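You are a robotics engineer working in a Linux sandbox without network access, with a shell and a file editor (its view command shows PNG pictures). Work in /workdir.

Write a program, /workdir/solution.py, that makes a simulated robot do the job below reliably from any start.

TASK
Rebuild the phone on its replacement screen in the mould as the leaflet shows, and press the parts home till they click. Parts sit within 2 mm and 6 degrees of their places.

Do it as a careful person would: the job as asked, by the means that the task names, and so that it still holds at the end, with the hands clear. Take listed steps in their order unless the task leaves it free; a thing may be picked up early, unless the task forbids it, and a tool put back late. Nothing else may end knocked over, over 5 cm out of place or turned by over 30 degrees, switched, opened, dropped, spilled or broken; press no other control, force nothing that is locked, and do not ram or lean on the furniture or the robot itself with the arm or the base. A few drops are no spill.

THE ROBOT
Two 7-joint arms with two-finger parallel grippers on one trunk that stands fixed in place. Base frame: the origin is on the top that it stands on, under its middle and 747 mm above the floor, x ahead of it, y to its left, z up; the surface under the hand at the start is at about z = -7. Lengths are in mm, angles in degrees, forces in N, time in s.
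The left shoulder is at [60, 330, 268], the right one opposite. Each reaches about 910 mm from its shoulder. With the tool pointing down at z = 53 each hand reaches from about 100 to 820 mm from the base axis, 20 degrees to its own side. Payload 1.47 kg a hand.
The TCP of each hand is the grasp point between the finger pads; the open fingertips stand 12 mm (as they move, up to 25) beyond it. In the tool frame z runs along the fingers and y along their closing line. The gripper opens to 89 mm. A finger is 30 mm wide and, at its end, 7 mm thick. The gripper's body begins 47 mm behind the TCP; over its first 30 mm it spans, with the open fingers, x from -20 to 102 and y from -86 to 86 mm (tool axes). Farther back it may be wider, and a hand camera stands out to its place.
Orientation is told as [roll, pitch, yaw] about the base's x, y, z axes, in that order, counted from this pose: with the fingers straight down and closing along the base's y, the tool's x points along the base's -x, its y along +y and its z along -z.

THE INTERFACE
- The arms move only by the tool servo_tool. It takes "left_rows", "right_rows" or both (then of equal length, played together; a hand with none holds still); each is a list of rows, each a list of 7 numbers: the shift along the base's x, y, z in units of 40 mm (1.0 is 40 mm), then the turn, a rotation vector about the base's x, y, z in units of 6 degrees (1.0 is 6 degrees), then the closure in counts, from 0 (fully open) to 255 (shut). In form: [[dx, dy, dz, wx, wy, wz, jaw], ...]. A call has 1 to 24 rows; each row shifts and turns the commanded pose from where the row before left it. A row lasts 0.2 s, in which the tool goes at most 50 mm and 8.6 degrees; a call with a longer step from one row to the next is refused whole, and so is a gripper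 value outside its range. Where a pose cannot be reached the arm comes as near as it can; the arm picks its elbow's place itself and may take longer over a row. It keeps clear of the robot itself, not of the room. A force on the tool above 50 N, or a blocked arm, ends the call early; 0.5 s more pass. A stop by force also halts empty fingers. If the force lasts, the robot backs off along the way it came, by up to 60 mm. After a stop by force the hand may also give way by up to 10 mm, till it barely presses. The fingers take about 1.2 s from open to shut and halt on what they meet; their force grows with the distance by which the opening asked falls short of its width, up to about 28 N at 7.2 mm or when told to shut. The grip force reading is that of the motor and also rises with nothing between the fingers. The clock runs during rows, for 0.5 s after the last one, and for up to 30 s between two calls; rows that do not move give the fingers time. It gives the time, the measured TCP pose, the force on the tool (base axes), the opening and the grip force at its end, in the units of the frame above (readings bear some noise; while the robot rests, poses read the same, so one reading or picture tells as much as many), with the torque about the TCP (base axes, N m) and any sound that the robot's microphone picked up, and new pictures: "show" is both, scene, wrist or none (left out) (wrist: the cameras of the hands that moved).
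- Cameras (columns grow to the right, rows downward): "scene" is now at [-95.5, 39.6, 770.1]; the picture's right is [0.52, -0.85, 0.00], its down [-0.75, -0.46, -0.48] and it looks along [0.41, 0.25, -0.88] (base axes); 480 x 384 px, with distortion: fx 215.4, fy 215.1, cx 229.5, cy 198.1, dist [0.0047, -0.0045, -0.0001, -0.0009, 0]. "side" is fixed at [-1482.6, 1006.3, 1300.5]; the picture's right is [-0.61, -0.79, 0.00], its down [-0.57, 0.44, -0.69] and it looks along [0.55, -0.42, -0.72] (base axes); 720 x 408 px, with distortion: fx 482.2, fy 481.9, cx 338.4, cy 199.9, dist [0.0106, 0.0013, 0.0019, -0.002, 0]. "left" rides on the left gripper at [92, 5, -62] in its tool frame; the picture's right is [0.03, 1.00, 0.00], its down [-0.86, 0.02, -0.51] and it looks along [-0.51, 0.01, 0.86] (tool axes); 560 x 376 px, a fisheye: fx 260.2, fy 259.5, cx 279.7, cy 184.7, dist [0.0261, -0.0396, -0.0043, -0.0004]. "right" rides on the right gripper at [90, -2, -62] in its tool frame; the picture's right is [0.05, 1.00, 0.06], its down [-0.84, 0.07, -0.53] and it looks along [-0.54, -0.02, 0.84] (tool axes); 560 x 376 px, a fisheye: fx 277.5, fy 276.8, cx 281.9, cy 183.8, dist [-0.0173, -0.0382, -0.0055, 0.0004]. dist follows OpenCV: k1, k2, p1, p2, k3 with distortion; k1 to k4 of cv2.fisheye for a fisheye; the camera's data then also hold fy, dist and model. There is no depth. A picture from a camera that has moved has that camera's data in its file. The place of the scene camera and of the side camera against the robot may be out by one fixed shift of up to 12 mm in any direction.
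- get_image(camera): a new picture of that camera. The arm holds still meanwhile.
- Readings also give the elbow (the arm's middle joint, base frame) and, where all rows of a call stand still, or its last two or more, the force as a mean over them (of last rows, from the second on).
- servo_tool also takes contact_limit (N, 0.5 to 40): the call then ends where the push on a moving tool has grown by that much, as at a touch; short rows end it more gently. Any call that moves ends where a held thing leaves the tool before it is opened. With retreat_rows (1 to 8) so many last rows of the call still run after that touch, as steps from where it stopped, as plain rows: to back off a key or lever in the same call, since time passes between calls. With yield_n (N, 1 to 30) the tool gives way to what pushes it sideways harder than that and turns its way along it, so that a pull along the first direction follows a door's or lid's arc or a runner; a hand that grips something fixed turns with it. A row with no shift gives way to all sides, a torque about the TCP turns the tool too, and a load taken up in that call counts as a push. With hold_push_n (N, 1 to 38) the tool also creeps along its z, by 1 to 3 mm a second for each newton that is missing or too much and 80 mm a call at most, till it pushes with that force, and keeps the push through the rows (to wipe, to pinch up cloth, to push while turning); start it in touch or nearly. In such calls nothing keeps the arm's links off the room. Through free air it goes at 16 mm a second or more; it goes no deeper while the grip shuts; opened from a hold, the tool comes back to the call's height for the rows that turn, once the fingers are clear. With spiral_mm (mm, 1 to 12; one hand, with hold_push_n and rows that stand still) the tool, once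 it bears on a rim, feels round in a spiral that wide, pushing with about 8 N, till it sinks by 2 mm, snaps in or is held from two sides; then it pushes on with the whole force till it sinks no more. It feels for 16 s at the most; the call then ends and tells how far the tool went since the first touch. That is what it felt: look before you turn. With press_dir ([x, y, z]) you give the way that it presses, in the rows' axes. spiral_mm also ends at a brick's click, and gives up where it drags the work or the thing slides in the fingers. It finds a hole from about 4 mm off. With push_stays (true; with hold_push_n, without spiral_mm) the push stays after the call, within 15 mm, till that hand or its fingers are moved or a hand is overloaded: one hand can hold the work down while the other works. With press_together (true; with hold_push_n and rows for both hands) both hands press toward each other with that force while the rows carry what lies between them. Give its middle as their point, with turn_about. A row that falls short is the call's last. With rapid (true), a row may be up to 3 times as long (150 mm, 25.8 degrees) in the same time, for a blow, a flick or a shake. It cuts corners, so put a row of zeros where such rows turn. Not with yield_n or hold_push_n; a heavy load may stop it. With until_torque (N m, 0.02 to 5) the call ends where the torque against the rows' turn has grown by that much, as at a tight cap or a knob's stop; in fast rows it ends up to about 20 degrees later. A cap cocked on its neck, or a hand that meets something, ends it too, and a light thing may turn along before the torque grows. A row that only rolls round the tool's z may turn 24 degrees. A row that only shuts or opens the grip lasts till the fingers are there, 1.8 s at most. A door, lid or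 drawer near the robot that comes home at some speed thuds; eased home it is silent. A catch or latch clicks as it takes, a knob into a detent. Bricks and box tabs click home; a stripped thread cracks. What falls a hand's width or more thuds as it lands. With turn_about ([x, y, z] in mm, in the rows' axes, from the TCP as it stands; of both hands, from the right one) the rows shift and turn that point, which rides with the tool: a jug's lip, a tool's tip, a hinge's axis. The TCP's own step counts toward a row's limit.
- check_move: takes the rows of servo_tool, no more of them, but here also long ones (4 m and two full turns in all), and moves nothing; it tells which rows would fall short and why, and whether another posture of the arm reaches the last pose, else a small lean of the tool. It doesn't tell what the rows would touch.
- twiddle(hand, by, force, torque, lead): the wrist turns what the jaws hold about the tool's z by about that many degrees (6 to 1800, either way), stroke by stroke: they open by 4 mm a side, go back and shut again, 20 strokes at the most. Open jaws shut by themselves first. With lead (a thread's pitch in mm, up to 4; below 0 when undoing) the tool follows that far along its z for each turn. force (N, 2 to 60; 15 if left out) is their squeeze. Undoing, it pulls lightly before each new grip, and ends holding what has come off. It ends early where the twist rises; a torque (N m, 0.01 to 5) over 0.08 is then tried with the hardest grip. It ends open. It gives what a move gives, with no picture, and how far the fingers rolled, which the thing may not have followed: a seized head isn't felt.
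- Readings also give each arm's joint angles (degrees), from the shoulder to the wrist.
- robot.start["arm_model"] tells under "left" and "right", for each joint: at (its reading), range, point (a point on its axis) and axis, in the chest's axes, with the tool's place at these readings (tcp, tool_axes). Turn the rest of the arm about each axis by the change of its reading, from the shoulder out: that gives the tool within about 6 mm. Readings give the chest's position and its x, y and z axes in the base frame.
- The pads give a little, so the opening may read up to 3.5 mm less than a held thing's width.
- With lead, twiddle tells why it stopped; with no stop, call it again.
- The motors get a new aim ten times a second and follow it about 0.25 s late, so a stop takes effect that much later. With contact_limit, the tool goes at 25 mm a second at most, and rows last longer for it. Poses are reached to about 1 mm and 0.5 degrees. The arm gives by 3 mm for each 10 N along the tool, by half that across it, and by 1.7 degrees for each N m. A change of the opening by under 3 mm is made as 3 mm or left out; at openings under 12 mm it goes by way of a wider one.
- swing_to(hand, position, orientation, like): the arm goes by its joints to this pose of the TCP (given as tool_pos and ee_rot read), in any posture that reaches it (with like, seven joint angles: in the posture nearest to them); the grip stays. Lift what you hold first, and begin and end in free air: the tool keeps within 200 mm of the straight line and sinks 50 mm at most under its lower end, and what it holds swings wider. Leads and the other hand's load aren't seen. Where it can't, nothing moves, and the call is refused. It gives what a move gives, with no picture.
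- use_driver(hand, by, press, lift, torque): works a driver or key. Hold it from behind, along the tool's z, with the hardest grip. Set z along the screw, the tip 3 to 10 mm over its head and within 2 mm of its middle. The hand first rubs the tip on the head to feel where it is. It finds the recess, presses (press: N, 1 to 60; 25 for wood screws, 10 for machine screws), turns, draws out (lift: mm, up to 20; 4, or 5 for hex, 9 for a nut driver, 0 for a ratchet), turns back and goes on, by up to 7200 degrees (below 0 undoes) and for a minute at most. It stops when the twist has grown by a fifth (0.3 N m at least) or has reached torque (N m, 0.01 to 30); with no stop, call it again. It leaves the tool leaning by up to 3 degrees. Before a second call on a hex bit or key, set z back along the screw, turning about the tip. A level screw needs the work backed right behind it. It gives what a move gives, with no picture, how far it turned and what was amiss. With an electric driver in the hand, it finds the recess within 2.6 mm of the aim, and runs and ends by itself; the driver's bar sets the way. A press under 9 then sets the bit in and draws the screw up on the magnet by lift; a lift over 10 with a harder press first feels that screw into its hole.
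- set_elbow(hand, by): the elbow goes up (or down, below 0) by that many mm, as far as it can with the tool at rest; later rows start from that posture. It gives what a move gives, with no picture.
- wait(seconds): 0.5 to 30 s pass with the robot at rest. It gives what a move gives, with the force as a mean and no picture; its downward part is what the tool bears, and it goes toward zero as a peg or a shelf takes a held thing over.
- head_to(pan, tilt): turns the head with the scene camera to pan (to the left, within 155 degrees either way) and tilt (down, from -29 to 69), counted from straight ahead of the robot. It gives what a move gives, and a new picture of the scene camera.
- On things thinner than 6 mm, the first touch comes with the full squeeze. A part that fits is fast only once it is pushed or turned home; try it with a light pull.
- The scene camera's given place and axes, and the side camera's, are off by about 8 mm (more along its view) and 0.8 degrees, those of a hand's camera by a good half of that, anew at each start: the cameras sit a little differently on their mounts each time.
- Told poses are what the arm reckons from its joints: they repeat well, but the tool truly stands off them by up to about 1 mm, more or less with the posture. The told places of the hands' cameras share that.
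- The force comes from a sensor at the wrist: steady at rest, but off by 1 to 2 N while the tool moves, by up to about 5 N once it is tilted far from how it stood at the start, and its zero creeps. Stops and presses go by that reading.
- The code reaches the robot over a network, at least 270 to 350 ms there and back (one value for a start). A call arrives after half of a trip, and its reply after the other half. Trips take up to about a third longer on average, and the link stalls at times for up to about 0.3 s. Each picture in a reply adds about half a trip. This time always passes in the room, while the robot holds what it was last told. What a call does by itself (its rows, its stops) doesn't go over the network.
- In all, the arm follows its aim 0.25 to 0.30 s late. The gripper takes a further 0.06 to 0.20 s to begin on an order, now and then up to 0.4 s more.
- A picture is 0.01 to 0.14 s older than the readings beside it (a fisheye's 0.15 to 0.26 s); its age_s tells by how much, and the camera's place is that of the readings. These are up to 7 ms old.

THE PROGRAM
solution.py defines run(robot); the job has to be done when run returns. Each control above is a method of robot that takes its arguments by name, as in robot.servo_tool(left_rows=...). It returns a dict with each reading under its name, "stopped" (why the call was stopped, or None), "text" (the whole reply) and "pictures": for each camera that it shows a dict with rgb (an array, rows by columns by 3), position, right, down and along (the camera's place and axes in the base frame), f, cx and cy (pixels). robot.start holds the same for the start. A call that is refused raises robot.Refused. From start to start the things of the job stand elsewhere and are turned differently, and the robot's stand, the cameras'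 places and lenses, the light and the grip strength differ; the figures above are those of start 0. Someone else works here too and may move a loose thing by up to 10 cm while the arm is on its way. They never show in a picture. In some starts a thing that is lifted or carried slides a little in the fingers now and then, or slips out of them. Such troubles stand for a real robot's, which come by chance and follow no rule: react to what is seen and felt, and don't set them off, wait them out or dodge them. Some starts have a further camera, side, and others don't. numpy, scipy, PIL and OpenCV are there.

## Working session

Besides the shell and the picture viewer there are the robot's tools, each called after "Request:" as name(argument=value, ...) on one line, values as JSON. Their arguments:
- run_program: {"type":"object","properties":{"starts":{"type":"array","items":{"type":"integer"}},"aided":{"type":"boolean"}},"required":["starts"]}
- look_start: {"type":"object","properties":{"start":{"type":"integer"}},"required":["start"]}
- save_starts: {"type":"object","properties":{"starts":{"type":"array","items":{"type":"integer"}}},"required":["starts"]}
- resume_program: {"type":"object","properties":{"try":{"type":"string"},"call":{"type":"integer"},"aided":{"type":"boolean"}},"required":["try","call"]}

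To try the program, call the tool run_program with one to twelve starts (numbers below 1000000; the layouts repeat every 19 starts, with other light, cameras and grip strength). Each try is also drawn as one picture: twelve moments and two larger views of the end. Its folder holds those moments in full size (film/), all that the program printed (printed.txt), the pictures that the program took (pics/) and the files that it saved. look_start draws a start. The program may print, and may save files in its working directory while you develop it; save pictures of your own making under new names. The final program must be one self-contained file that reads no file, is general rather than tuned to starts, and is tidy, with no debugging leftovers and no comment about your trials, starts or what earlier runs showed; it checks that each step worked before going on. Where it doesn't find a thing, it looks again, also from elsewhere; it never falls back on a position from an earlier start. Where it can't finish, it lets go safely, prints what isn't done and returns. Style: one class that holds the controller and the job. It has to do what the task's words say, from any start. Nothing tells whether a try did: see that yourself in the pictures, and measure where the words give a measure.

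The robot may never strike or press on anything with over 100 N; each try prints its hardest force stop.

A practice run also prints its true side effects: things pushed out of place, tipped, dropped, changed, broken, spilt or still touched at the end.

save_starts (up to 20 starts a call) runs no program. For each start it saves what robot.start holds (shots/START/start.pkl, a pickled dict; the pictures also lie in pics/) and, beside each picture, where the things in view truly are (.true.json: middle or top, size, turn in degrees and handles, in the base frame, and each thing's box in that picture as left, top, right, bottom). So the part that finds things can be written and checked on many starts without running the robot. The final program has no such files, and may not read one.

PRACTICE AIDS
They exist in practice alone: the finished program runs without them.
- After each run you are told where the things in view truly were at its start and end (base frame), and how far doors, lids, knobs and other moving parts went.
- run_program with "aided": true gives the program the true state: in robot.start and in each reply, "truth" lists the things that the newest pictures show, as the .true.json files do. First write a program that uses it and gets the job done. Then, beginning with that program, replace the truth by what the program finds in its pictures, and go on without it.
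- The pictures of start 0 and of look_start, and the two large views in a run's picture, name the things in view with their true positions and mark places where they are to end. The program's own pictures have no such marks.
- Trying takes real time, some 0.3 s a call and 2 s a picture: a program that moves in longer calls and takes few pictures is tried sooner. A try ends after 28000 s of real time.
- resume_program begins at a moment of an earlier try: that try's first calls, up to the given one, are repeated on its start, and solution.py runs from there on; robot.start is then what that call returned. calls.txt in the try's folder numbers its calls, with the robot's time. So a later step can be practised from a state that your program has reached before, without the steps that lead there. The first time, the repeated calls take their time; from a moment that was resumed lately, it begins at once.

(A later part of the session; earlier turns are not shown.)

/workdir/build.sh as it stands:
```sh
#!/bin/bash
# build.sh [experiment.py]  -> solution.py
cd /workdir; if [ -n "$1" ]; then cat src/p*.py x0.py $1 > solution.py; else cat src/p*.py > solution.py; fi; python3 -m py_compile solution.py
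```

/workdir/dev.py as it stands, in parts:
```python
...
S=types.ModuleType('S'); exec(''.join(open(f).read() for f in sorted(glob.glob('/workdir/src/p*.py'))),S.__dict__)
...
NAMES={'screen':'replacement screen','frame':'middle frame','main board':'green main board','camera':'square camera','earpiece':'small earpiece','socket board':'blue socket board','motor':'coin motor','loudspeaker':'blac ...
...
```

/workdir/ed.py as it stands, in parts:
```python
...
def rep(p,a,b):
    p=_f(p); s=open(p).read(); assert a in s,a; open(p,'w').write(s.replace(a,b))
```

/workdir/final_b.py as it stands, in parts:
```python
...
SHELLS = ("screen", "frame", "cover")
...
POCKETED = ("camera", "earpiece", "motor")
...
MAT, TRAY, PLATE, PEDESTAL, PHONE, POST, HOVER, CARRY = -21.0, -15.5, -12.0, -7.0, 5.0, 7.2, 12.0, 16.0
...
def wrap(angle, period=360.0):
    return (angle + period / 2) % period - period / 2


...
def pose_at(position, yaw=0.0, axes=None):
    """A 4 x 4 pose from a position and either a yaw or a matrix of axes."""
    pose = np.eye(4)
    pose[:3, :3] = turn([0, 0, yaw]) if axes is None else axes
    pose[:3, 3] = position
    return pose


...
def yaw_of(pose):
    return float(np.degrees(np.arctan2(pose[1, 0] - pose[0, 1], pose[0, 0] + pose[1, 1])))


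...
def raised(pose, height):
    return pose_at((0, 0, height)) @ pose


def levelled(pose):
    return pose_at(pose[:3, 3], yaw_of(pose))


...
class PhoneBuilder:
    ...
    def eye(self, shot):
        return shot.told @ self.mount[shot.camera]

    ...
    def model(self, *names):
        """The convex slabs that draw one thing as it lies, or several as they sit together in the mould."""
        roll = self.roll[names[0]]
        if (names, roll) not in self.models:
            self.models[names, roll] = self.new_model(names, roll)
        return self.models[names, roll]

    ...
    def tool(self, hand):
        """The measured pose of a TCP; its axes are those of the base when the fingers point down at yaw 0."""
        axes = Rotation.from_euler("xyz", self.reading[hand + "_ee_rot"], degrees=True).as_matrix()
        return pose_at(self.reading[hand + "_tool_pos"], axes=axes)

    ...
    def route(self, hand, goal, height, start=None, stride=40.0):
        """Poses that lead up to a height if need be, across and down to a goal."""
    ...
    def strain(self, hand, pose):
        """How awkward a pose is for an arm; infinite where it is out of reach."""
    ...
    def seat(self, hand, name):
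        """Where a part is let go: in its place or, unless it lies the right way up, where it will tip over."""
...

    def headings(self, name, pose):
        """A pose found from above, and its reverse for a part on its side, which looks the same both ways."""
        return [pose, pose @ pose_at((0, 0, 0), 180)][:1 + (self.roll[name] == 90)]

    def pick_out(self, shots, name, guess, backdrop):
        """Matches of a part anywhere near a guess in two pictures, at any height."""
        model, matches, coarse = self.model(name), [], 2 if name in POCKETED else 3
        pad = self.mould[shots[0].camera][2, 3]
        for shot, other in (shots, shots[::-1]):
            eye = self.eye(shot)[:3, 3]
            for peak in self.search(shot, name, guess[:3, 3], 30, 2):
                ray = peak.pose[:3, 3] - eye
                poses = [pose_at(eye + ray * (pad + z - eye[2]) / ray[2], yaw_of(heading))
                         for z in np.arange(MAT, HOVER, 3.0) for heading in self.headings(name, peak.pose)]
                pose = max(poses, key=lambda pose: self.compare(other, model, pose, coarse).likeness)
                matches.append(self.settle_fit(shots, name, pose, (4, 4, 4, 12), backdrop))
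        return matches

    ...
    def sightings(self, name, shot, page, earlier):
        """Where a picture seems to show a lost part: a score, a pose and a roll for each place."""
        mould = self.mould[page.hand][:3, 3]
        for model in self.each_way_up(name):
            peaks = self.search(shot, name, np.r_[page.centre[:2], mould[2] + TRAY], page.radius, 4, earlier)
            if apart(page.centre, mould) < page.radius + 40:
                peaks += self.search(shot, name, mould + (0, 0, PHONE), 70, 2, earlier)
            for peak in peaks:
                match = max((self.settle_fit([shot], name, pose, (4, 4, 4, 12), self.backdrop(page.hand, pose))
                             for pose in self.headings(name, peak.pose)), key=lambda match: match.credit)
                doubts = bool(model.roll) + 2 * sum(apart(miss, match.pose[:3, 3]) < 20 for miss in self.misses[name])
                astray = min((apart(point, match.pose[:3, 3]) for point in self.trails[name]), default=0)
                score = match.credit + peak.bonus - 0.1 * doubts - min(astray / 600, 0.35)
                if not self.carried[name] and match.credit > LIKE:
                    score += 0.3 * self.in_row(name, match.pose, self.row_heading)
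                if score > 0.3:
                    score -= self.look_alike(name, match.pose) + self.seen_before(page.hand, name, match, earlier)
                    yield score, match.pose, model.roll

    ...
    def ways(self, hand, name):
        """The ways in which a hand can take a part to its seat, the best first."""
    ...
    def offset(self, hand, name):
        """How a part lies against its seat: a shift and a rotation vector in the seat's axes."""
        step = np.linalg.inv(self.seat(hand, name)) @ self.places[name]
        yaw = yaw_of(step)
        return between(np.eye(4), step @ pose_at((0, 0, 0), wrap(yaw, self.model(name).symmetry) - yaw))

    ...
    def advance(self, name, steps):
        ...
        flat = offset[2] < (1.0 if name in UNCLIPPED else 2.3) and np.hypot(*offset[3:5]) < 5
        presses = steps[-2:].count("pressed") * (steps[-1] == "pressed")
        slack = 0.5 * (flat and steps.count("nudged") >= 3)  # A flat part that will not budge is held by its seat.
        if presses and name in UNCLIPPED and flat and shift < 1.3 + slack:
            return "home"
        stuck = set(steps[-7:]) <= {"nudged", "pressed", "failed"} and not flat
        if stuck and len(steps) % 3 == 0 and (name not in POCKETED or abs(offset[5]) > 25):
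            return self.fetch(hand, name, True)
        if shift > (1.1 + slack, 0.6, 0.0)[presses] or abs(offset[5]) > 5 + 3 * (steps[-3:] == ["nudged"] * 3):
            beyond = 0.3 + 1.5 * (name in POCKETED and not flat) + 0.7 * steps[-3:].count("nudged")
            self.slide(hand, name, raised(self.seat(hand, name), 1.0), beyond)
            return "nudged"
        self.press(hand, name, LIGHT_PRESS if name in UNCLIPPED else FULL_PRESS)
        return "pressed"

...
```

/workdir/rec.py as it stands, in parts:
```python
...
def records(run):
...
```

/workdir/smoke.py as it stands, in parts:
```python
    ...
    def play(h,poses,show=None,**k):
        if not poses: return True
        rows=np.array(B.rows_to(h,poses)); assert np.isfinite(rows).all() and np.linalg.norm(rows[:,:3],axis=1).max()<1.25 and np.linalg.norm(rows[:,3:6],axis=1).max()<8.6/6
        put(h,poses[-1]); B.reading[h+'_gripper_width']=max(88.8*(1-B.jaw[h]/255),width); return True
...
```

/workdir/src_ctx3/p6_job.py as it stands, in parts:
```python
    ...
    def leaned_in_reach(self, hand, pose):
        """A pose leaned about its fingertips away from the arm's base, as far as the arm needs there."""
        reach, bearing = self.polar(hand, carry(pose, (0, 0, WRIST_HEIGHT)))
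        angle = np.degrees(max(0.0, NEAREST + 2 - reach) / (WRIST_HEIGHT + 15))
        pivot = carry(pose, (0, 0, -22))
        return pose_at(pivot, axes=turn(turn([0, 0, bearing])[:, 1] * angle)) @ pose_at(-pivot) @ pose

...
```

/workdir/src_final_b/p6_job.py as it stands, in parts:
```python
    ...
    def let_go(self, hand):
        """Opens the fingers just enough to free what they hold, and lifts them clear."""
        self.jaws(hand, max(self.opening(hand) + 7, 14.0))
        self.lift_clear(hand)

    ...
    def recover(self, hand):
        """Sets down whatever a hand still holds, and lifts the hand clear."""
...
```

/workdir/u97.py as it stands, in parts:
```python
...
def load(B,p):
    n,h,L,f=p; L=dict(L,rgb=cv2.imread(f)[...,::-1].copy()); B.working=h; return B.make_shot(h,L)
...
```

```bash
cd /workdir
diff -rq src src_final_b; cat src/p3*.py
```

```text
    # ---- Cameras ----

    def make_shot(self, camera, picture, tool=None, opening=0.0):
        """A picture with all that is needed to measure in it."""
        axes = np.array([picture["right"], picture["down"], picture["along"]], float).T
        told = pose_at(picture["position"], axes=Rotation.from_matrix(axes).as_matrix())
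        shot = SimpleNamespace(camera=camera, lens=picture, told=told, tool=tool, opening=opening, dimmest=0.6,
                               rgb=np.asarray(picture["rgb"], np.float32) / self.gain[camera], blurred={})
        shot.clear = self.clear_pixels(shot)
        return shot

    def eye(self, shot):
        return shot.told @ self.mount[shot.camera]

    def project(self, shot, points):
        """The pixels at which points of the base frame show."""
        eye, lens = self.eye(shot), shot.lens
        x, y, z = np.moveaxis((points - eye[:3, 3]) @ eye[:3, :3], -1, 0)
        k = lens["dist"]
        if lens["model"] == "fisheye":
            r = np.hypot(x, y) + 1e-9
            angle = np.arctan2(r, z)
            a2 = np.minimum(angle, 1.2) ** 2
            gain = angle * (1 + a2 * (k[0] + a2 * (k[1] + a2 * (k[2] + a2 * k[3])))) / r
            u, v = gain * x, gain * y
        else:
            x, y = x / np.maximum(z, 1.0), y / np.maximum(z, 1.0)
            r2 = np.minimum(x * x + y * y, 4.0)
            gain = 1 + r2 * (k[0] + r2 * (k[1] + r2 * k[4]))
            u = gain * x + 2 * k[2] * x * y + k[3] * (r2 + 2 * x * x)
            v = gain * y + 2 * k[3] * x * y + k[2] * (r2 + 2 * y * y)
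        return np.stack([lens["f"] * u + lens["cx"], lens["fy"] * v + lens["cy"]], -1)

    def clear_pixels(self, shot):
        """1 where a picture shows the room, 0 where it shows the gripper or the rim of the lens."""
        clear = np.zeros(shot.rgb.shape[:2], np.uint8)
        clear[2:-2, 2:-2] = 1
        if shot.tool is None:
            return clear
        rows, columns = np.indices(clear.shape)
        clear[np.hypot(columns - shot.lens["cx"], rows - shot.lens["cy"]) > 0.475 * clear.shape[1]] = 0
        slack = 7.0 if np.allclose(self.mount[shot.camera], np.eye(4)) else 0.8
        tip, half = -self.tip_length(shot.opening), shot.opening / 2
        boxes = [(20, -60, 60, 44, 60)]
        for reach, thick, low, high in ((15, 7, 0, 12), (15, 13, 12, 30), (19, 32, 30, 70)):
            boxes += [(reach, half, half + thick, tip + low, tip + high),
                      (reach, -half - thick, -half, tip + low, tip + high)]
        for reach, y0, y1, z0, z1 in boxes:
            self.blank(clear, shot, shot.tool, np.array([-reach, y0, z0]) - slack, np.array([reach, y1, z1]) + slack)
        return clear

    def blank(self, clear, shot, pose, low, high):
        """Takes the pixels that show a box out of the clear view."""
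        pixels = self.project(shot, carry(pose, lattice(low, high, (5, 5, 2))))
        cv2.fillConvexPoly(clear, cv2.convexHull(np.rint(pixels).astype(np.int32)), 0)

    def without(self, shot, name, pose, margin=1.5):
        """A picture less what a part hides in it."""
        rest = SimpleNamespace(**{**vars(shot), "clear": shot.clear.copy()})
        corners = self.model(name).corners * self.scale
        self.blank(rest.clear, shot, pose, corners.min(0) - margin, corners.max(0) + margin)
        return rest

    @staticmethod
    def tip_length(opening):
        """How far the fingertips stand beyond the TCP; they swing on links 55 mm long."""
        return float(np.sqrt(55.0 ** 2 - (opening / 2 - 8.9) ** 2)) - 30.0

    def sample(self, shot, points, coarse=1):
        """The colours that a picture shows at a grid of points, and where they are in clear view."""
        if coarse not in shot.blurred:
            shot.blurred[coarse] = blur(shot.rgb, 0.7 * coarse) if coarse > 1 else shot.rgb
        pixels = self.project(shot, points).astype(np.float32)
        colours = cv2.remap(shot.blurred[coarse], pixels, None, cv2.INTER_LINEAR, borderMode=cv2.BORDER_REPLICATE)
        return colours, cv2.remap(shot.clear, pixels, None, cv2.INTER_NEAREST).astype(np.float32)

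    # ---- Drawn models ----

    def model(self, *names):
        """The convex slabs that draw one thing as it lies, or several as they sit together in the mould."""
        roll = self.roll[names[0]]
        if (names, roll) not in self.models:
            self.models[names, roll] = self.new_model(names, roll)
        return self.models[names, roll]

    @staticmethod
    def new_model(names, roll):
        slabs, paints, axes = [], [], turn([0, roll, 0]).round()
        for name in names:
            shift = SEATS[name] if len(names) > 1 else (0, 0, 0)
            for colour, x0, x1, y0, y1, z0, z1, radius, *wall in SHAPES[name]:
                pieces = [outline(x0, x1, y0, y1, radius)]
                if wall:
                    outer, w = pieces[0], wall[0]
                    inner = outline(x0 + w, x1 - w, y0 + w, y1 - w, radius - w)
                    pieces = [np.array([outer[k - 1], outer[k], inner[k], inner[k - 1]]) for k in range(len(outer))]
                if (name, colour) not in paints:
                    paints.append((name, colour))
                levels = np.linspace(z0, z1, int((z1 - z0) / 3.1) + 2)
                slabs += [SimpleNamespace(corners=np.r_[at_height(piece, high), at_height(piece, low)] + shift,
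                                          paint=paints.index((name, colour)), capped=high == z1, thick=high > low)
                          for low, high in zip(levels, levels[1:]) for piece in pieces]
        slabs.sort(key=lambda slab: round(slab.corners[0, 2], 3))
        corners = np.concatenate([slab.corners for slab in slabs]) @ axes.T
        if roll:
            corners -= (corners[:, 0].min() + corners[:, 0].max()) / 2, 0, corners[:, 2].min()
        for slab, end in zip(slabs, np.cumsum([len(slab.corners) for slab in slabs])):
            slab.span = slice(end - len(slab.corners), end)
        boxes = np.array([(corners[slab.span].min(0), corners[slab.span].max(0)) for slab in slabs if slab.capped])
        shades = (0.5, 1) if roll == 90 else (1, 0.45)
        colours = np.float32([np.multiply(COLOURS[colour], shade) for _, colour in paints for shade in shades])
        return SimpleNamespace(slabs=slabs, corners=corners, boxes=boxes, colours=colours, front=axes[:, 2], roll=roll,
                               face=(np.max if roll else np.median)(boxes[:, 1, 2]),
                               symmetry=360 if roll == 90 else SYMMETRY.get(names[0], 360 - roll),
                               vivid=2.0 if roll else VIVID.get(names[0], 2.0),
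                               glare=GLOSSY.get(names[0], 999), finest=1 + (names[0] in GLOSSY))

    @staticmethod
    def paint(canvas, model, pixels, toward=(0, 0, 1), first=1):
        """Draws the numbers of a model's paints, given the pixels of its corners and the way toward the eye."""
        pixels = np.rint(np.clip(pixels, -4000, 8000) * 16).astype(np.int32)
        order = -1 if model.front @ toward < 0 else 1
        for slab in model.slabs[::order]:
            corners = pixels[slab.span][::order].copy()
            if slab.thick:
                cv2.fillConvexPoly(canvas, cv2.convexHull(corners), first + 2 * slab.paint + 1, cv2.LINE_8, 4)
            if slab.capped or order < 0:
                cv2.fillConvexPoly(canvas, corners[:len(corners) // 2], first + 2 * slab.paint, cv2.LINE_8, 4)

    def blocks_beside(self, mould, point):
        """The corners of each block of the mould that rises beside a low point, and may hide it."""
        point = carry(np.linalg.inv(mould), point) / self.scale
        for low, high in self.model("mould").boxes if point[2] < -3 else ():
            if high[2] > max(low[2] + 1, point[2] + 3) and np.any(point[:2] != point[:2].clip(low[:2], high[:2])):
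                yield carry(mould, np.array(list(product(*zip((*low[:2], point[2]), high)))) * self.scale)

    def compare(self, shot, model, pose, coarse=1, backdrop=None):
        """Draws a model where the picture should show it, and tells how it would have to move to match.

        Gives the normal equations of a shift, a turn and a growth (in percent) of the model, and its
        likeness to the picture. A backdrop is a further (model, pose) that lies under it and stays put.
        """
        eye, coarse = self.eye(shot)[:3, 3], max(coarse, model.finest)
        along = unit(pose[:3, 3] - eye)
        right = unit(pose[:3, 0] - along * (along @ pose[:3, 0]))
        axes = np.array([right, np.cross(along, right), along]).T
        focal, fine = shot.lens["f"] / coarse, 4

        def flatten(points):
            local = (points - eye) @ axes
            return focal * local[..., :2] / np.maximum(local[..., 2:], 20.0)

        corners = flatten(carry(pose, model.corners * self.scale))
        origin = np.floor(np.maximum(corners.min(0), -1.2 * focal)) - 8
        width, height = (np.minimum(corners.max(0), 1.2 * focal) + 9 - origin).astype(int)
        columns, rows = np.meshgrid(np.arange(width) + origin[0], np.arange(height) + origin[1])
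        rays = np.dstack([columns, rows, np.full_like(rows, focal)]) @ axes.T
        seen, clear = self.sample(shot, eye + rays, coarse)

        canvas = np.zeros((height * fine, width * fine), np.uint8)
        colours = model.colours
        if backdrop:
            behind = flatten(carry(backdrop[1], backdrop[0].corners * self.scale))
            self.paint(canvas, backdrop[0], (behind - origin + 0.5) * fine - 0.5, first=1 + len(colours))
            colours = np.r_[colours, backdrop[0].colours]
            for block in self.blocks_beside(backdrop[1], carry(pose, (0, 0, model.face))):
                cv2.fillConvexPoly(clear, cv2.convexHull(np.rint(flatten(block) - origin).astype(np.int32)), 0)
        self.paint(canvas, model, (corners - origin + 0.5) * fine - 0.5, -along @ pose[:3, :3])
        seen, colours = matte(seen, model.glare), matte(colours, model.glare)
        used = np.flatnonzero(np.bincount(canvas[::2, ::2].ravel())[1:])
        shares = np.dstack([blur(cv2.resize(cv2.compare(canvas, int(k) + 1, cv2.CMP_EQ), (width, height),
                                            interpolation=cv2.INTER_AREA).astype(np.float32) / 255, 0.95)
                            for k in used])
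        mine = used < len(model.colours)
        own = shares[..., mine].sum(-1)
        weight = clear * (own > 0.03)
        result = SimpleNamespace(normal=np.zeros((7, 7)), pull=np.zeros(7), likeness=0.0, gain=np.ones(3),
                                 off_colour=1.0, visible=float((own * clear).sum() / (own.sum() + 1e-6)))
        if (own * clear).sum() < 12:
            return result

        bare = np.clip(1 - shares.sum(-1), 0, 1)
        outside = clear * (bare > 0.97) + np.float32(1e-5)
        room, square = (blur(image * outside[..., None], 2.0) / blur(outside, 2.0)[..., None]
                        for image in (seen, seen ** 2))
        clutter = np.abs(square - room ** 2).mean(-1) * blur(bare, 2.0)
        room *= bare[..., None]
        table = (shares * clear[..., None]).reshape(-1, len(used))
        moments, sums = table.T @ table, table.T @ (seen - room).reshape(-1, 3)
        nominal = colours[used]
        result.gain = (nominal * sums).sum(0) / (nominal * (moments @ nominal)).sum(0)
        nominal = nominal * np.clip(result.gain.mean(), shot.dimmest, 1.6)
        fitted = np.linalg.solve(moments + 3 * np.eye(len(used)), sums + 3 * nominal).astype(np.float32)
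        drawn = shares @ fitted + room
        light = blur((seen * drawn).sum(-1) * clear + 1, 6.0) / blur((drawn * drawn).sum(-1) * clear + 1, 6.0)
        drawn *= light[..., None]

        def detail(image):
            smooth = blur(image * clear[..., None], 3.5) / (blur(clear, 3.5)[..., None] + 1e-4)
            return (image - smooth)[weight > 0]

        ground = (seen * (clear * (1 - own))[..., None]).sum((0, 1)) / ((clear * (1 - own)).sum() + 1e-3)
        alone = shares[..., mine] @ nominal[mine] + (1 - own)[..., None] * ground
        real, expected, pattern = (detail(tones(blur(image, 0.7), model.vivid))
                                   for image in (seen, shares @ nominal + room, alone))
        found = pattern + real - expected
        result.likeness = float(agreement((found * pattern).sum(), (found ** 2).sum(), (pattern ** 2).sum()))
        means = [np.average(tones(image, model.vivid), (0, 1), own ** 2 * clear)
                 for image in (seen, shares @ nominal + room)]
        result.off_colour = float(off_colour(*means, model.vivid))
        result.tint = (means[0] - means[1]) / (1, model.vivid, model.vivid)  # DEV
        result.seen, result.drawn, result.clear, result.fitted = seen, drawn, clear, (used, fitted, np.diag(moments))  # DEV

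        drawn, seen = contrasts(drawn, 1.0), contrasts(seen, 1.0)
        error = detail(drawn - seen)
        slopes = np.stack([detail(cv2.Sobel(drawn, -1, dx, 1 - dx, ksize=1) / 2) for dx in (1, 0)], -1)
        strength = (slopes ** 2).sum((1, 2))
        misfit = (error ** 2).sum(-1)
        noise = float((misfit * strength).sum() / (strength.sum() + 1e-6)) + 2.0
        result.cost = float(np.sqrt(misfit + 100).sum() - 10 * len(misfit))  # DEV
        result.error = (seen - drawn, flatten, origin, eye, axes, focal)  # DEV
        keep = strength > 0.15 * strength.mean()
        trust = 1 / (noise + 0.7 * misfit + 8 * clutter[weight > 0])[keep] / 20

        inverse = np.linalg.inv(pose)
        start, ways = carry(inverse, eye), rays[weight > 0][keep] @ pose[:3, :3]
        points = start + ways * ((model.face * self.scale - start[2]) / np.minimum(ways[:, 2], -1.0))[:, None]
        motions = [np.broadcast_to(axis, points.shape) for axis in np.eye(3)]
        motions += [np.cross(np.radians(axis), points) for axis in np.eye(3)] + [points / 100]
        here = flatten(carry(pose, points))
        flow = np.stack([(flatten(carry(pose, points + 0.01 * motion)) - here) * 100 for motion in motions], -1)
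        jacobian = (slopes[keep] @ flow).reshape(-1, 7)
        weighted = jacobian * np.repeat(trust, 3)[:, None]
        result.normal, result.pull = weighted.T @ jacobian, weighted.T @ error[keep].ravel()
        return result

    def fit(self, shots, model, guess, spread, levels=(3, 2, 1), backdrop=None, calibrate=False, resize=False,
            start=None):
        """The pose near a guess at which a model best matches some pictures.

        spread tells how far the guess may be off, along and about the model's axes. With calibrate the
        place of the camera on its hand is fitted as well, with resize the size of the phone.
        """
        pose, camera = (guess if start is None else start).copy(), shots[0].camera
        spreads = np.r_[spread, 3.0 if resize else 1e-4, MOUNT_SPREAD if calibrate else np.full(6, 1e-4)]
        wobble = np.diag(np.square(ARM_WOBBLE)) * (len(shots) > 1)
        for coarse in levels:
            for _ in range(8):
                normal = np.diag(spreads ** -2.0)
                offsets = np.r_[between(guess, pose), 100 * (self.scale - 1) * resize,
                                between(np.eye(4), self.mount[camera]) * calibrate]
                pull = -normal @ offsets
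                matches = [self.compare(shot, model, pose, coarse, backdrop) for shot in shots]
                for shot, match in zip(shots, matches):
                    seen_from = np.linalg.inv(self.eye(shot)) @ pose
                    link = np.eye(7, 13)
                    for k, nudge in enumerate(np.eye(6) * 0.01):
                        link[:6, 7 + k] = 100 * between(seen_from, moved(np.eye(4), -nudge) @ seen_from)
                    softened = np.linalg.inv(np.eye(7) + match.normal @ wobble)
                    normal += link.T @ softened @ match.normal @ link
                    pull += link.T @ softened @ match.pull
                step = np.linalg.solve(normal, pull)
                pose = moved(pose, step[:6])
                if resize:
                    self.scales[camera] *= 1 + step[6] / 100
                if calibrate:
                    self.mount[camera] = moved(self.mount[camera], step[7:])
                if np.abs(step).max() < 0.04 * coarse ** 2:
                    break
        visible = np.array([match.visible for match in matches])
        likeness = float(visible @ [match.likeness for match in matches] / (visible.sum() + 1e-6))
        credit = likeness * np.sqrt(visible.max()) - min(match.off_colour for match in matches)
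        return SimpleNamespace(pose=pose, likeness=likeness, visible=float(visible.max()), credit=credit,
                               matches=matches, doubt=np.sqrt(np.diag(np.linalg.inv(normal))[:6]),  # DEV
                               gain=np.median([match.gain for match in matches], axis=0), roll=model.roll)

    def search(self, shot, name, centre, radius, count=3, earlier=None):
        """Level poses, within a radius of a centre, at which a picture looks most like a thing.

        Places that have changed since an earlier picture get a bonus.
        """
        model = self.model(name)
        corners = model.corners[:, :2] * self.scale
        length = np.ptp(corners, axis=0).max()
        pixel = np.linalg.norm(self.eye(shot)[:3, 3] - centre) / shot.lens["f"]
        cell = max(length / 44, 0.8 * pixel, 0.7)
        half = np.ceil(np.abs(corners).max(0) / cell + (0 if name == "mould" else 2)).astype(int)
        canvas = np.zeros(4 * (2 * half[::-1] + 1), np.uint8)
        self.paint(canvas, model, (corners / cell + half + 0.5) * 4 - 0.5)

        reach = int(radius / cell)
        size = reach + int(np.hypot(*half)) + 1
        across = np.arange(-size, size + 1) * cell
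        grid = np.dstack([*np.meshgrid(across, across), np.full((len(across),) * 2, model.face)]) + centre
        seen, clear = self.sample(shot, grid, max(1, int(cell / pixel)))
        if not clear.any():
            return []
        then, known = self.sample(earlier or shot, grid, max(1, int(cell / pixel)))
        news = changes(seen, then) * clear * known
        colourfulness = np.ptp(seen[clear > 0], axis=-1)
        mat = np.median(seen[clear > 0][colourfulness >= np.percentile(colourfulness, 80)], axis=0)
        grounds = [COLOURS["rest"], mat, COLOURS["steel"]][:3 if length < 55 else 2]
        filling = (blur(seen * clear[..., None], 5.0) + 1e-4 * mat) / (blur(clear, 5.0)[..., None] + 1e-4)
        seen = tones(matte(np.where(clear[..., None] > 0, blur(seen, 0.6), filling), model.glare), model.vivid)
        palettes = [matte(np.r_[[ground], model.colours].astype(np.float32), model.glare) for ground in grounds]
        stamps = [tones(blur(cv2.resize(palette[canvas], tuple(2 * half + 1), interpolation=cv2.INTER_AREA),
                             float(np.hypot(0.6, pixel / cell))), model.vivid) for palette in palettes]
        rows, columns = np.indices((2 * reach + 1,) * 2) - reach
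        beyond = np.hypot(rows, columns) > reach
        window, peaks = tuple(2 * half + 1), []
        for yaw in np.arange(0, model.symmetry, np.clip(300 * cell / length, 7.5, 22.5)):
            axes = turn([0, 0, yaw])[:2, :2]
            warp = np.c_[axes, size - axes @ (reach + half)]
            view, fresh = (cv2.warpAffine(image, warp, tuple(2 * (reach + half) + 1), borderMode=cv2.BORDER_REPLICATE,
                                          flags=cv2.INTER_LINEAR | cv2.WARP_INVERSE_MAP) for image in (seen, news))
            mean, square, fresh = (cv2.blur(image, window)[half[1]:-half[1], half[0]:-half[0]]
                                   for image in (view, view ** 2, fresh))
            bonus = 0.3 * np.minimum(fresh / (0.08 if length < 20 else 0.3), 1)
            energy = np.abs(square - mean ** 2).sum(-1) * np.prod(window)
            for stamp in stamps:
                penalty = off_colour(mean, stamp.mean((0, 1)), model.vivid)
                stamp = stamp - stamp.mean((0, 1))
                score = agreement(cv2.matchTemplate(view, stamp, cv2.TM_CCORR), energy, float((stamp ** 2).sum()))
                score += bonus - penalty
                score[beyond] = 0
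                top = (score == cv2.dilate(score, np.ones((9, 9)))) & (score > 0.3)
                for value, extra, column, row in sorted(zip(score[top], bonus[top], columns[top], rows[top]))[-count:]:
                    pose = pose_at(centre + np.r_[axes @ (column, row) * cell, 0], yaw)
                    peaks.append(SimpleNamespace(pose=pose, score=float(value), bonus=float(extra)))
        found = []
        for peak in sorted(peaks, key=lambda peak: -peak.score):
            if len(found) < count and all(apart(peak.pose[:3, 3], other.pose[:3, 3]) > length / 3 for other in found):
                found.append(peak)
        return found
```

```bash
cd /workdir && cp -r src src_ctx15_before && cat ed.py && python3 - <<'E'
from ed import *
rep('p5','''    def headings(self, name, pose):
        """A pose found from above, and its reverse for a part on its side, which looks the same both ways."""
        return [pose, pose @ pose_at((0, 0, 0), 180)][:1 + (self.roll[name] == 90)]
''','''    def variants(self, name, pose):
        """A pose found from above, and those that look much the same for a part on its side or a plain shell."""
        shifts = (0, -9, 9, -18, 18) if name in SHELLS else (0,)
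        yaws = (0, 180) if name in SHELLS or self.roll[name] == 90 else (0,)
        return [pose @ pose_at((shift, 0, 0), yaw) for shift, yaw in product(shifts, yaws)]
''')
rep('p5','''        model, matches, coarse = self.model(name), [], 2 if name in POCKETED else 3
''','''        model, matches, coarse = self.model(name), [], 2 if name in POCKETED else 6 if name in SHELLS else 3
''')
rep('p5','''                poses = [pose_at(eye + ray * (pad + z - eye[2]) / ray[2], yaw_of(heading))
                         for z in np.arange(MAT, HOVER, 3.0) for heading in self.headings(name, peak.pose)]
''','''                places = [eye + ray * (pad + z - eye[2]) / ray[2] for z in np.arange(MAT, HOVER, 3.0)]
                poses = [pose for place in places for pose in self.variants(name, pose_at(place, yaw_of(peak.pose)))]
''')
rep('p5','''for pose in self.headings(name, peak.pose)), key''','''for pose in self.variants(name, peak.pose)), key''')
E
./build.sh && time python3 u98.py
```

```text
import glob
def _f(p): return glob.glob(f'/workdir/src/{p}_*.py')[0]
def sub(p,a,b,new):
    p=_f(p); s=open(p).read(); i=s.index(a); j=s.index(b,i) if b else len(s); open(p,'w').write(s[:i]+new+s[j:])
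def rep(p,a,b):
    p=_f(p); s=open(p).read(); assert a in s,a; open(p,'w').write(s.replace(a,b))
0.94 0.9 0.92 0.92 0.92 0.92 [251.39 -29.05  17.2 ] -83.59 [  3.93   1.52 -10.84  -0.    -0.1   -0.09] 1.016 0.83
56 0.65 [ -14.   -3.    2.   -0.   -0. -180.] 0.43 [ -16.   -1.   -1.   -0.   -0. -179.]
56 0.34 [  0. -55.   2.   0.   0. 121.] 0.2 [  2. -51.   0.   0.  -0. 120.]
78 0.7 [ -17.    3.    2.   -0.   -0. -180.] 0.37 [-17.   1.   1.  -0.  -0. 180.]
78 0.34 [ -2. -46.   2.   0.   0. 121.] 0.2 [  0. -44.  -0.   0.  -0. 120.]
577 0.7 [ -17.   -0.    2.   -0.   -0. -180.] 0.38 [ -17.    0.    0.    0.    0. -180.]
577 0.39 [32. 13.  2.  0.  0. 83.] 0.34 [32. 17. -0.  0.  0. 83.]
 locate cover left  {0: np.float64(0.77)} 4 off guess [-17.    2.8  -4.4   0.    0.  179.6] z -11.6
     0.31 [ -18.   -0.   -2.    0.    0. -180.]
     0.29 [-19.  -1.  -2.   0.  -0.   0.]
     0.77 [ 0. -0. -2.  0. -0.  0.]
     0.77 [ 0. -0. -2.  0. -0.  0.]
 locate cover left  {0: np.float64(0.82)} 4 off guess [-16.8   2.8  -4.2   0.    0.  179.6] z -11.41
     0.45 [ -18.   -0.   -2.   -0.    0. -180.]
     0.36 [-18.  -0.  -2.   0.   0.   0.]
     0.82 [ 0. -0. -2.  0. -0.  0.]
     0.82 [ 0. -0. -2.  0. -0.  0.]
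real	0m13.214s
user	0m13.329s
sys	0m0.254s
```

```bash
cd /workdir && cat > u102.py <<'E'
# yaw before the last press, as seen after it, and truly
from rec import *
import re
out={n:[] for n in S.ORDER}
for d in sorted(glob.glob('runs/0[4-9]*')):
    if int(d[5:8])<46 or d[5:8]=='048': continue
    try: R=pickle.load(open(d+'/records.pkl','rb')); log=open(d+'/log.txt').read()
    except Exception: continue
    for sec in re.split(r'^== ',log,flags=re.M)[1:]:
        n=re.match(r'([a-z ]+) \d',sec).group(1)
        ev=re.findall(r'offset \[([^\]]*)\]|(pressed)|(slid)',sec)
        ev=[np.array(a.split(),float) if a else (b or c) for a,b,c in ev]
        if len(ev)<3 or not isinstance(ev[-1],np.ndarray) or not isinstance(ev[-3],np.ndarray): continue
        last=[r for r in R if r['name']==n and r['tag']=='locate' and r['truth']]
        ty=None
        if last:
            T={t['name']:t for t in last[-1]['truth']}
            if NAMES[n] in T and NAMES['frame'] in T: ty=round(S.wrap(T[NAMES[n]]['yaw']-T[NAMES['frame']]['yaw'],90))
        out[n].append((round(ev[-3][5],1),round(ev[-1][5],1),ty,round(float(np.hypot(*ev[-1][:2])),1),sum(isinstance(e,str) and e=='slid' for e in ev),d[5:8]+d[14:]))
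for n in S.ORDER:
    v=sorted(out[n],key=lambda x:-abs(x[0]))
    print(n,len(v),'max shift',max(x[3] for x in v)); 
    if n!='motor': print('  ',[tuple(float(y) if not isinstance(y,(str,type(None))) else y for y in x) for x in v[:9]]); print('   after:',[(float(x[0]),float(x[1]),x[2]) for x in sorted(v,key=lambda x:-abs(x[1]))[:6]])
E
python3 u102.py
```

```text
screen 85 max shift 0.8
   [(0.5, 0.5, -1.0, 0.6, 0.0, '0562044'), (0.4, 0.4, 31.0, 0.1, 0.0, '046130'), (0.4, 0.4, -1.0, 0.4, 0.0, '0542006'), (0.4, 0.4, 21.0, 0.7, 0.0, '0542079'), (0.4, 0.5, 22.0, 0.4, 0.0, '0562022'), (0.4, 0.4, -24.0, 0.3, 0.0, '0591032'), (0.3, 0.3, 0.0, 0.2, 0.0, '046117'), (-0.3, -0.3, -30.0, 0.2, 0.0, '0501002'), (0.3, 0.3, None, 0.7, 0.0, '0521037')]
   after: [(0.5, 0.5, -1), (0.4, 0.5, 22), (0.4, 0.4, 31), (0.4, 0.4, -1), (0.4, 0.4, 21), (0.4, 0.4, -24)]
frame 85 max shift 1.2
   [(0.5, 0.5, 0.0, 0.8, 1.0, '0551034'), (0.5, 0.4, 0.0, 1.0, 2.0, '0552060'), (0.5, 0.3, 0.0, 0.7, 0.0, '0562098'), (0.5, 0.4, 0.0, 0.5, 0.0, '0591020'), (0.5, 0.4, 0.0, 0.4, 0.0, '0592008'), (0.5, 0.4, 0.0, 1.1, 2.0, '0623010'), (0.4, 0.3, 0.0, 0.4, 0.0, '046130'), (0.4, 0.4, 0.0, 0.2, 0.0, '0521037'), (0.4, 0.5, 0.0, 0.9, 2.0, '0531034')]
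   after: [(0.5, 0.5, 0), (0.4, 0.5, 0), (0.4, 0.5, 0), (0.4, 0.5, 0), (0.4, 0.5, 0), (0.5, 0.4, 0)]
main board 74 max shift 0.6
   [(3.5, 0.9, 1.0, 0.3, 0.0, '0562079'), (2.7, 1.0, 2.0, 0.2, 3.0, '0592003'), (2.4, 0.8, 2.0, 0.2, 0.0, '046114'), (2.2, 0.9, 1.0, 0.2, 0.0, '0501005'), (2.2, 1.0, 1.0, 0.3, 0.0, '0623013'), (2.2, 0.6, 2.0, 0.2, 0.0, '0713990'), (2.0, 1.1, 2.0, 0.4, 0.0, '0592022'), (1.9, 0.4, 1.0, 0.5, 0.0, '0521025'), (1.9, 0.8, 1.0, 0.4, 0.0, '0551034')]
   after: [(-1.1, -1.2, -1), (2.0, 1.1, 2), (-0.9, -1.1, 0), (2.7, 1.0, 2), (2.2, 1.0, 1), (1.8, 1.0, 2)]
camera 69 max shift 1.0
   [(4.7, 3.2, 5.0, 0.5, 3.0, '046114'), (-4.7, -7.8, -4.0, 0.5, 0.0, '0591034'), (-4.5, -7.9, -4.0, 0.2, 0.0, '046129'), (-4.3, -6.6, -5.0, 0.3, 7.0, '0521034'), (-4.2, -3.3, 2.0, 0.6, 4.0, '0552022'), (-4.2, -5.5, -4.0, 1.0, 0.0, '0592008'), (-3.9, -4.6, -2.0, 0.1, 2.0, '0531031'), (-3.9, -4.0, 1.0, 0.2, 0.0, '0552041'), (-3.9, -9.1, 4.0, 0.9, 1.0, '0592003')]
   after: [(-1.4, -10.6, 2), (-2.6, -10.2, 4), (-2.9, -10.0, 3), (-3.9, -9.1, 4), (-2.2, 8.3, 2), (-2.4, -8.1, 5)]
earpiece 70 max shift 0.7
   [(3.7, 3.2, 3.0, 0.2, 1.0, '0744001'), (-3.5, -3.7, -3.0, 0.3, 9.0, '0714006'), (-3.2, -3.2, -1.0, 0.2, 0.0, '046118'), (3.2, 3.3, 3.0, 0.1, 0.0, '0623003'), (-2.8, -2.2, 1.0, 0.4, 0.0, '0501002'), (-2.6, -2.4, -2.0, 0.5, 0.0, '0713998'), (-2.4, -1.8, -2.0, 0.1, 0.0, '0551034'), (-2.4, -1.9, 0.0, 0.3, 0.0, '0623011'), (-1.8, -1.6, -1.0, 0.0, 0.0, '0591020')]
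   after: [(-3.5, -3.7, -3), (3.2, 3.3, 3), (3.7, 3.2, 3), (-3.2, -3.2, -1), (-2.6, -2.4, -2), (-2.8, -2.2, 1)]
socket board 70 max shift 5.0
   [(-6.8, -6.5, -6.0, 4.7, 6.0, '0734003'), (-3.9, -2.9, -3.0, 0.5, 0.0, '0521025'), (-3.5, -2.3, -3.0, 0.3, 1.0, '0623009'), (-3.5, -2.2, -2.0, 0.3, 0.0, '0713990'), (-3.2, -1.7, -3.0, 0.3, 1.0, '0713995'), (-3.0, -2.1, -2.0, 0.2, 0.0, '0562022'), (-2.9, -2.1, -2.0, 0.1, 0.0, '0521024'), (2.8, 2.2, 3.0, 0.3, 0.0, '0521035'), (2.8, 2.0, 3.0, 0.3, 0.0, '0713994')]
   after: [(-6.8, -6.5, -6), (-3.9, -2.9, -3), (-3.5, -2.3, -3), (-3.5, -2.2, -2), (2.8, 2.2, 3), (-3.0, -2.1, -2)]
motor 66 max shift 1.3
loudspeaker 55 max shift 0.6
   [(4.3, 4.2, 5.0, 0.2, 0.0, '0531020'), (3.3, 3.4, 4.0, 0.0, 0.0, '0623011'), (3.2, 2.8, 3.0, 0.2, 0.0, '0521037'), (1.6, 1.8, 2.0, 0.2, 0.0, '0714006'), (-1.5, -1.6, -1.0, 0.1, 0.0, '0592008'), (-1.4, -1.4, -2.0, 0.4, 0.0, '0521032'), (-1.2, -0.9, 0.0, 0.1, 0.0, '0562008'), (-1.2, -0.7, -1.0, 0.0, 0.0, '0713992'), (-1.2, -0.2, 0.0, 0.1, 0.0, '0713994')]
   after: [(4.3, 4.2, 5), (3.3, 3.4, 4), (3.2, 2.8, 3), (-0.6, -2.5, -3), (1.6, 1.8, 2), (-1.5, -1.6, -1)]
battery 46 max shift 0.5
   [(-1.5, -1.0, -1.0, 0.2, 0.0, '0531020'), (1.3, 1.0, 1.0, 0.5, 0.0, '0562008'), (-0.9, -0.8, -1.0, 0.5, 0.0, '0521025'), (-0.9, -0.5, 0.0, 0.3, 0.0, '0562098'), (0.8, 0.8, 1.0, 0.5, 0.0, '0562022'), (-0.8, -0.8, 0.0, 0.0, 0.0, '0591020'), (0.7, 0.4, 0.0, 0.1, 0.0, '0591032'), (0.7, 0.5, 1.0, 0.3, 0.0, '0592022'), (0.5, 0.5, 1.0, 0.4, 0.0, '0521034')]
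   after: [(-1.5, -1.0, -1), (1.3, 1.0, 1), (-0.9, -0.8, -1), (0.8, 0.8, 1), (-0.8, -0.8, 0), (-0.9, -0.5, 0)]
shield 43 max shift 0.6
   [(-4.1, -4.4, -3.0, 0.1, 0.0, '0562008'), (-2.2, -2.2, -2.0, 0.2, 0.0, '0521025'), (1.4, 1.3, 2.0, 0.3, 1.0, '0592022'), (1.3, 1.2, 1.0, 0.3, 0.0, '0562006'), (1.1, 1.0, 1.0, 0.3, 0.0, '0591025'), (-1.0, -1.0, -1.0, 0.4, 0.0, '0591020'), (0.9, 1.0, 1.0, 0.6, 0.0, '0531018'), (0.9, 1.0, 1.0, 0.3, 1.0, '0531020'), (-0.8, -0.3, 0.0, 0.4, 0.0, '046114')]
   after: [(-4.1, -4.4, -3), (-2.2, -2.2, -2), (1.4, 1.3, 2), (1.3, 1.2, 1), (1.1, 1.0, 1), (-1.0, -1.0, -1)]
cover 42 max shift 1.1
   [(-1.8, -1.3, -1.0, 0.3, 0.0, '0521032'), (-1.3, -1.0, -1.0, 0.5, 4.0, '0562006'), (1.1, 1.0, 1.0, 0.9, 0.0, '0562079'), (1.0, 0.6, 1.0, 0.4, 1.0, '0531020'), (1.0, 0.6, 1.0, 0.3, 0.0, '0562098'), (0.7, 0.2, 0.0, 0.4, 0.0, '0531018'), (0.7, 0.5, 1.0, 1.0, 1.0, '0592003'), (0.6, 0.6, 1.0, 0.5, 0.0, '0591020'), (-0.6, -0.5, -1.0, 0.4, 0.0, '0592008')]
   after: [(-1.8, -1.3, -1), (-1.3, -1.0, -1), (1.1, 1.0, 1), (1.0, 0.6, 1), (1.0, 0.6, 1), (0.6, 0.6, 1)]
```

```bash
cd /workdir && python3 - <<'E'
from ed import *
rep('p6','''        if shift > (1.1 + slack, 0.6, 0.0)[presses] or abs(offset[5]) > 5 + 3 * (steps[-3:] == ["nudged"] * 3):
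''','''        askew = abs(offset[5]) > (5 if name in POCKETED else 3.5) + min(steps.count("nudged") // 2, 3)
        if askew or shift > (1.1 + slack, 0.6, 0.0)[presses]:
''')
E
cat e_drop2.py; cat rs.py; cat runs/078_start1021/printed.txt; grep -n '"mould"' -A14 src/p1_models.py | head -40; grep -n '"socket board"' -A8 src/p1_models.py
```

```text
class PhoneBuilder(PhoneBuilder):
    cut = False
    dropped = ()

    def bring(self, hand, name, grip, width):
        self.cut = name not in self.dropped and name in POCKETED
        self.dropped += (name,)
        return super().bring(hand, name, grip, width)

    def play(self, hand, poses, show=None, **options):
        if self.cut:
            self.cut = False
            rng = np.random.default_rng(int(self.reading["clock"] * 10))
            k = int(rng.integers(2, len(poses) - 3))
            rows = self.rows_to(hand, poses[:k + 3])
            for row in rows[k - 1:]:
                row[6] = int(255 * (1 - (self.opening(hand) + 10) / FULL_OPENING))
            if len(rows) > 24:
                self.note(self.robot.servo_tool(**{hand + "_rows": rows[:-24]}))
            self.note(self.robot.servo_tool(**{hand + "_rows": rows[-24:]}))
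            self.aim[hand] = self.tool(hand)
            self.jaw[hand] = rows[-1][6]
            print("LET GO ON PURPOSE", k, len(poses))
            return False
        return super().play(hand, poses, show, **options)

    def advance(self, name, steps):
        if len(steps) > 18: raise LookupError("lab: too many steps")
        return super().advance(name, steps)

    def install(self, name, *a):
        if name == "battery": raise LookupError("lab end")
        try:
            super().install(name, *a)
        except (RuntimeError, LookupError) as e:
            print("!!! NOT SEATED", name, e)
            if name in ("screen", "frame"): raise
            self.recover(self.working); self.roll[name] = 0; self.places.pop(name, None)
# rs.py STEPS (RUN name k)... : e_r.py that goes on with a part from its k-th locate; prints the calls to resume at
from rec import *
import base64
a=sys.argv[2:]; cases=[]
for run,n,k in zip(a[::3],a[1::3],a[2::3]):
    d=glob.glob(f'runs/{run}*')[0]; R=pickle.load(open(d+'/records.pkl','rb')); i=[i for i,r in enumerate(R) if r['tag']=='locate' and r['name']==n][int(k)]; r=R[i]
    last={q['hand']:q for q in R[:i+1]}; stands={}
    for q in R:
        if q['tag']=='locate' and q['likeness']>.7: stands.setdefault(q['name'],q['pose'])
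    for q in R:
        for t in q['truth'] or []:
            for m in S.ORDER:
                if NAMES[m]==t['name']: stands.setdefault(m,S.pose_at([*t['centre'][:2],r['mould'][2,3]-7],t['yaw']))
    st=dict(mount={**{h:q['mount'] for h,q in last.items()},'scene':np.eye(4)},gain={h:q['gain'] for h,q in last.items()},scales={h:q['scale'] for h,q in last.items()},mould={h:q['mould'] for h,q in last.items()},phone=r['phone'],seated=r['seated'],working=r['hand'],stands=stands,
            places={**{m:p for m,p in stands.items() if m not in r['seated']},n:r['pose']},carried={m:m==n or m in r['seated'] for m in S.ORDER},roll={m:r['roll']*(m==n) for m in S.SHAPES},rest_rise=stands[n][2,3]-r['mould'][2,3]-S.PEDESTAL,trails={m:[r['pose'][:3,3]] for m in S.ORDER})
    cases.append((r['clock'],n,st)); print(os.path.basename(d),[l.split()[0] for l in open(d+'/calls.txt') if l.split()[1]==str(r['clock'])])
open('e_r.py','w').write(f'''

def run(robot):
    import pickle, base64, builtins
    np.set_printoptions(suppress=True, linewidth=200, legacy="1.25")
    log = open("log.txt", "w", buffering=1); globals()["print"] = lambda *a, **k: builtins.print(*a, **k, file=log)
    _, name, state = min(pickle.loads(base64.b64decode({base64.b64encode(pickle.dumps(cases))!r})), key=lambda c: abs(c[0] - robot.start["clock"]))
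    class Lab(PhoneBuilder):
        def advance(self, name, steps):
            if len(steps) > {sys.argv[1]}: raise SystemExit("experiment: " + str(steps))
            return super().advance(name, steps)
    B = Lab(robot); vars(B).update(state)
    for h in HANDS: B.jaw[h] = int(round(255 * (1 - min(max(B.opening(h), 0), FULL_OPENING) / FULL_OPENING)))
    B.install(name, "failed")
    raise SystemExit("experiment: home")
''')
Trying again: something is in the way of the socket board.
Trying again: the socket board is no longer seen where it was.
Trying again: something is in the way of the socket board.
Trying again: the fingers missed the socket board.
Trying again: the fingers missed the socket board.
Stopped: the socket board was not found. Not done: socket board, motor, loudspeaker, battery, shield, cover.
9:    "mould": [
10-        ("plate", -84.3, 84.3, -49.8, 49.8, -20, -12, 5),
11-        ("label", -30, 30, -47.5, -40.6, -12, -12, 0),
12-        ("print", -27.5, 27.5, -45.3, -42.8, -12, -12, 0),
13-        ("steel", -79, -73, -44.6, -38.6, -12, -11, 3),
14-        ("steel", -79, -73, 38.6, 44.6, -12, -11, 3),
15-        ("steel", 73, 79, -44.6, -38.6, -12, -11, 3),
16-        ("steel", 73, 79, 38.6, 44.6, -12, -11, 3),
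17-        ("grey", -53.9, 53.9, -21.3, 21.3, -12, 0, 0),
18-        ("white", -52, -37.6, 29.2, 36.4, -12, 7.2, 1),
19-        ("white", -52, -37.6, -36.4, -29.2, -12, 7.2, 1),
20-        ("white", -67.8, -60.6, 11, 22.4, -12, 7.2, 1),
21-        ("white", -67.8, -60.6, -22.4, -11, -12, 7.2, 1),
22-        ("orange", 37.6, 52, 29.2, 36.4, -12, 7.2, 1),
23-        ("orange", 37.6, 52, -36.4, -29.2, -12, 7.2, 1),
80:    "socket board": [
81-        ("blue", -8.6, 8.6, -17.4, 17.4, 0, 1.2, 0.7),
82-        ("steel", -8.8, -1, -10.5, -1.6, 1.2, 2.1, 0),
83-        ("black", 3, 6.8, 2.4, 12.4, 1.2, 1.9, 0),
84-        ("gold", 3.8, 6, 2.9, 11.8, 1.9, 1.9, 0),
85-        ("label", -3.3, -1.7, 9.1, 10.1, 1.2, 1.2, 0),
86-        ("label", -6.5, -4.9, 5.7, 6.7, 1.2, 1.2, 0),
87-        ("label", -3.3, -1.7, 2.2, 3.2, 1.2, 1.2, 0),
88-    ],
```

```bash
cd /workdir && grep -n "askew = abs(offset" src/p6_job.py && cat > e_drop3.py <<'E'


class PhoneBuilder(PhoneBuilder):
    dropped = ()

    def lay_in(self, hand, name, shot, width):
        if name in self.dropped or name in SHELLS:
            return super().lay_in(hand, name, shot, width)
        self.dropped += (name,)
        rng = np.random.default_rng(int(self.reading["clock"] * 10))
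        for _ in range(200):
            x, y, yaw = rng.uniform(-18, 18), rng.choice((-1, 1)) * rng.uniform(39, 44), 90 + rng.uniform(-12, 12) + rng.choice((0, 180))
            goal = self.mould[hand] @ pose_at((x, y, 12), yaw) @ np.linalg.inv(levelled(self.places[name])) @ self.tool(hand)
            goal = self.leaned_in_reach(hand, goal)
            if self.strain(hand, goal) < 4: break
        self.play(hand, self.route(hand, raised(goal, 6), goal[2, 3] + 12) + [goal] * 2)
        self.let_go(hand)
        print("LET GO ON PURPOSE", round(x), round(y), round(yaw))
        self.places[name] = raised(self.seat(hand, name), 1.0)

    def advance(self, name, steps):
        if len(steps) > 20: raise LookupError("lab: too many steps")
        return super().advance(name, steps)

    def check_loose_parts(self):
        raise LookupError("lab end")

    def install(self, name, *a):
        if name in POCKETED or name == "battery": return
        if name == "main board": self.dropped += (name,)
        try:
            super().install(name, *a)
        except (RuntimeError, LookupError) as e:
            print("!!! NOT SEATED", name, e)
            if name in ("screen", "frame"): raise
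            self.recover(self.working); self.roll[name] = 0; self.places.pop(name, None)
            if name == "socket board": raise
E
./build.sh && python3 smoke.py && python3 t6.py 3 | tail -5; ./mk.sh e_drop3.py
```

```text
577:        askew = abs(offset[5]) > (5 if name in POCKETED else 3.5) + min(steps.count("nudged") // 2, 3)
053_start1034 main board 0 -> laid in | locate main board left {0: np.float64(0.87)} 2 off guess [ 0.7 -0.3 1.1 -0. 0. 1.6] z -6.36 / way left (0, 180, 0, 0, 0, 0, 13.2, 13) 8.6 risk 0.0 r 339 160
053_start1034 camera 1 -> pressed | locate camera right {0: np.float64(0.87), 90: np.float64(0.06), 180: np.float64(0.23)} 6 off gu / offset [-0.42 0.46 1.99 0. 0. 1.79] phone [-0.01 -0.12 -0.07]
053_start1034 camera 3 -> pressed | locate camera right {0: np.float64(0.86), 90: np.float64(-0.09), 180: np.float64(0.25)} 6 off g / offset [-0.02 -0. 2.32 0. 0. -3.42] phone [ 0.01 -0.18 -0.3 ]
053_start1031 camera 1 -> nudged | locate camera right {0: np.float64(0.88), 90: np.float64(0.06), 180: np.float64(0.32)} 6 off gu / offset [-0.01 2.04 2.03 -0. 0. -0.34] phone [-0.16 0.08 0.09]
053_start1034 camera 8 -> looked | locate camera right {0: np.float64(0.56), 90: np.float64(0.15), 180: np.float64(0.44)} 6 off gu / 
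053_start1030 motor 0 -> the fingers missed the motor | locate motor right {0: np.float64(0.93)} 2 off guess [ 1.2 1.2 -0.9 0. -0. -1.2] z -8.17 / way right (0, 180, 0, 0, 0, 0, 4.4, 0) 2.2 risk 0.0 r 301 388
053_start1030 motor 2 -> laid in | locate motor right 180 {0: np.float64(0.08), 90: np.float64(0.41), 180: np.float64(0.86)} 16 of / way right (0, 180, 9, 150, 0, 0, 0.0, 0) 0.7 risk 0.0 r 318 365
053_start1031 motor 0 -> looked | locate motor left {0: np.float64(0.02)} 4 off guess [ -4.3 -12.1 -10. 0. -0. -0.4] z -16.39 / 
053_start1031 motor 0 -> laid in | locate motor left 180 {0: np.float64(0.02), 90: np.float64(0.65), 180: np.float64(0.92)} 16 off / way left (0, 0, 0, 0, 0, 0, 0.0, 0) 0.7 risk 0.0 r 444 246
3 14s fram l 1: g2 f0 t0
built
```

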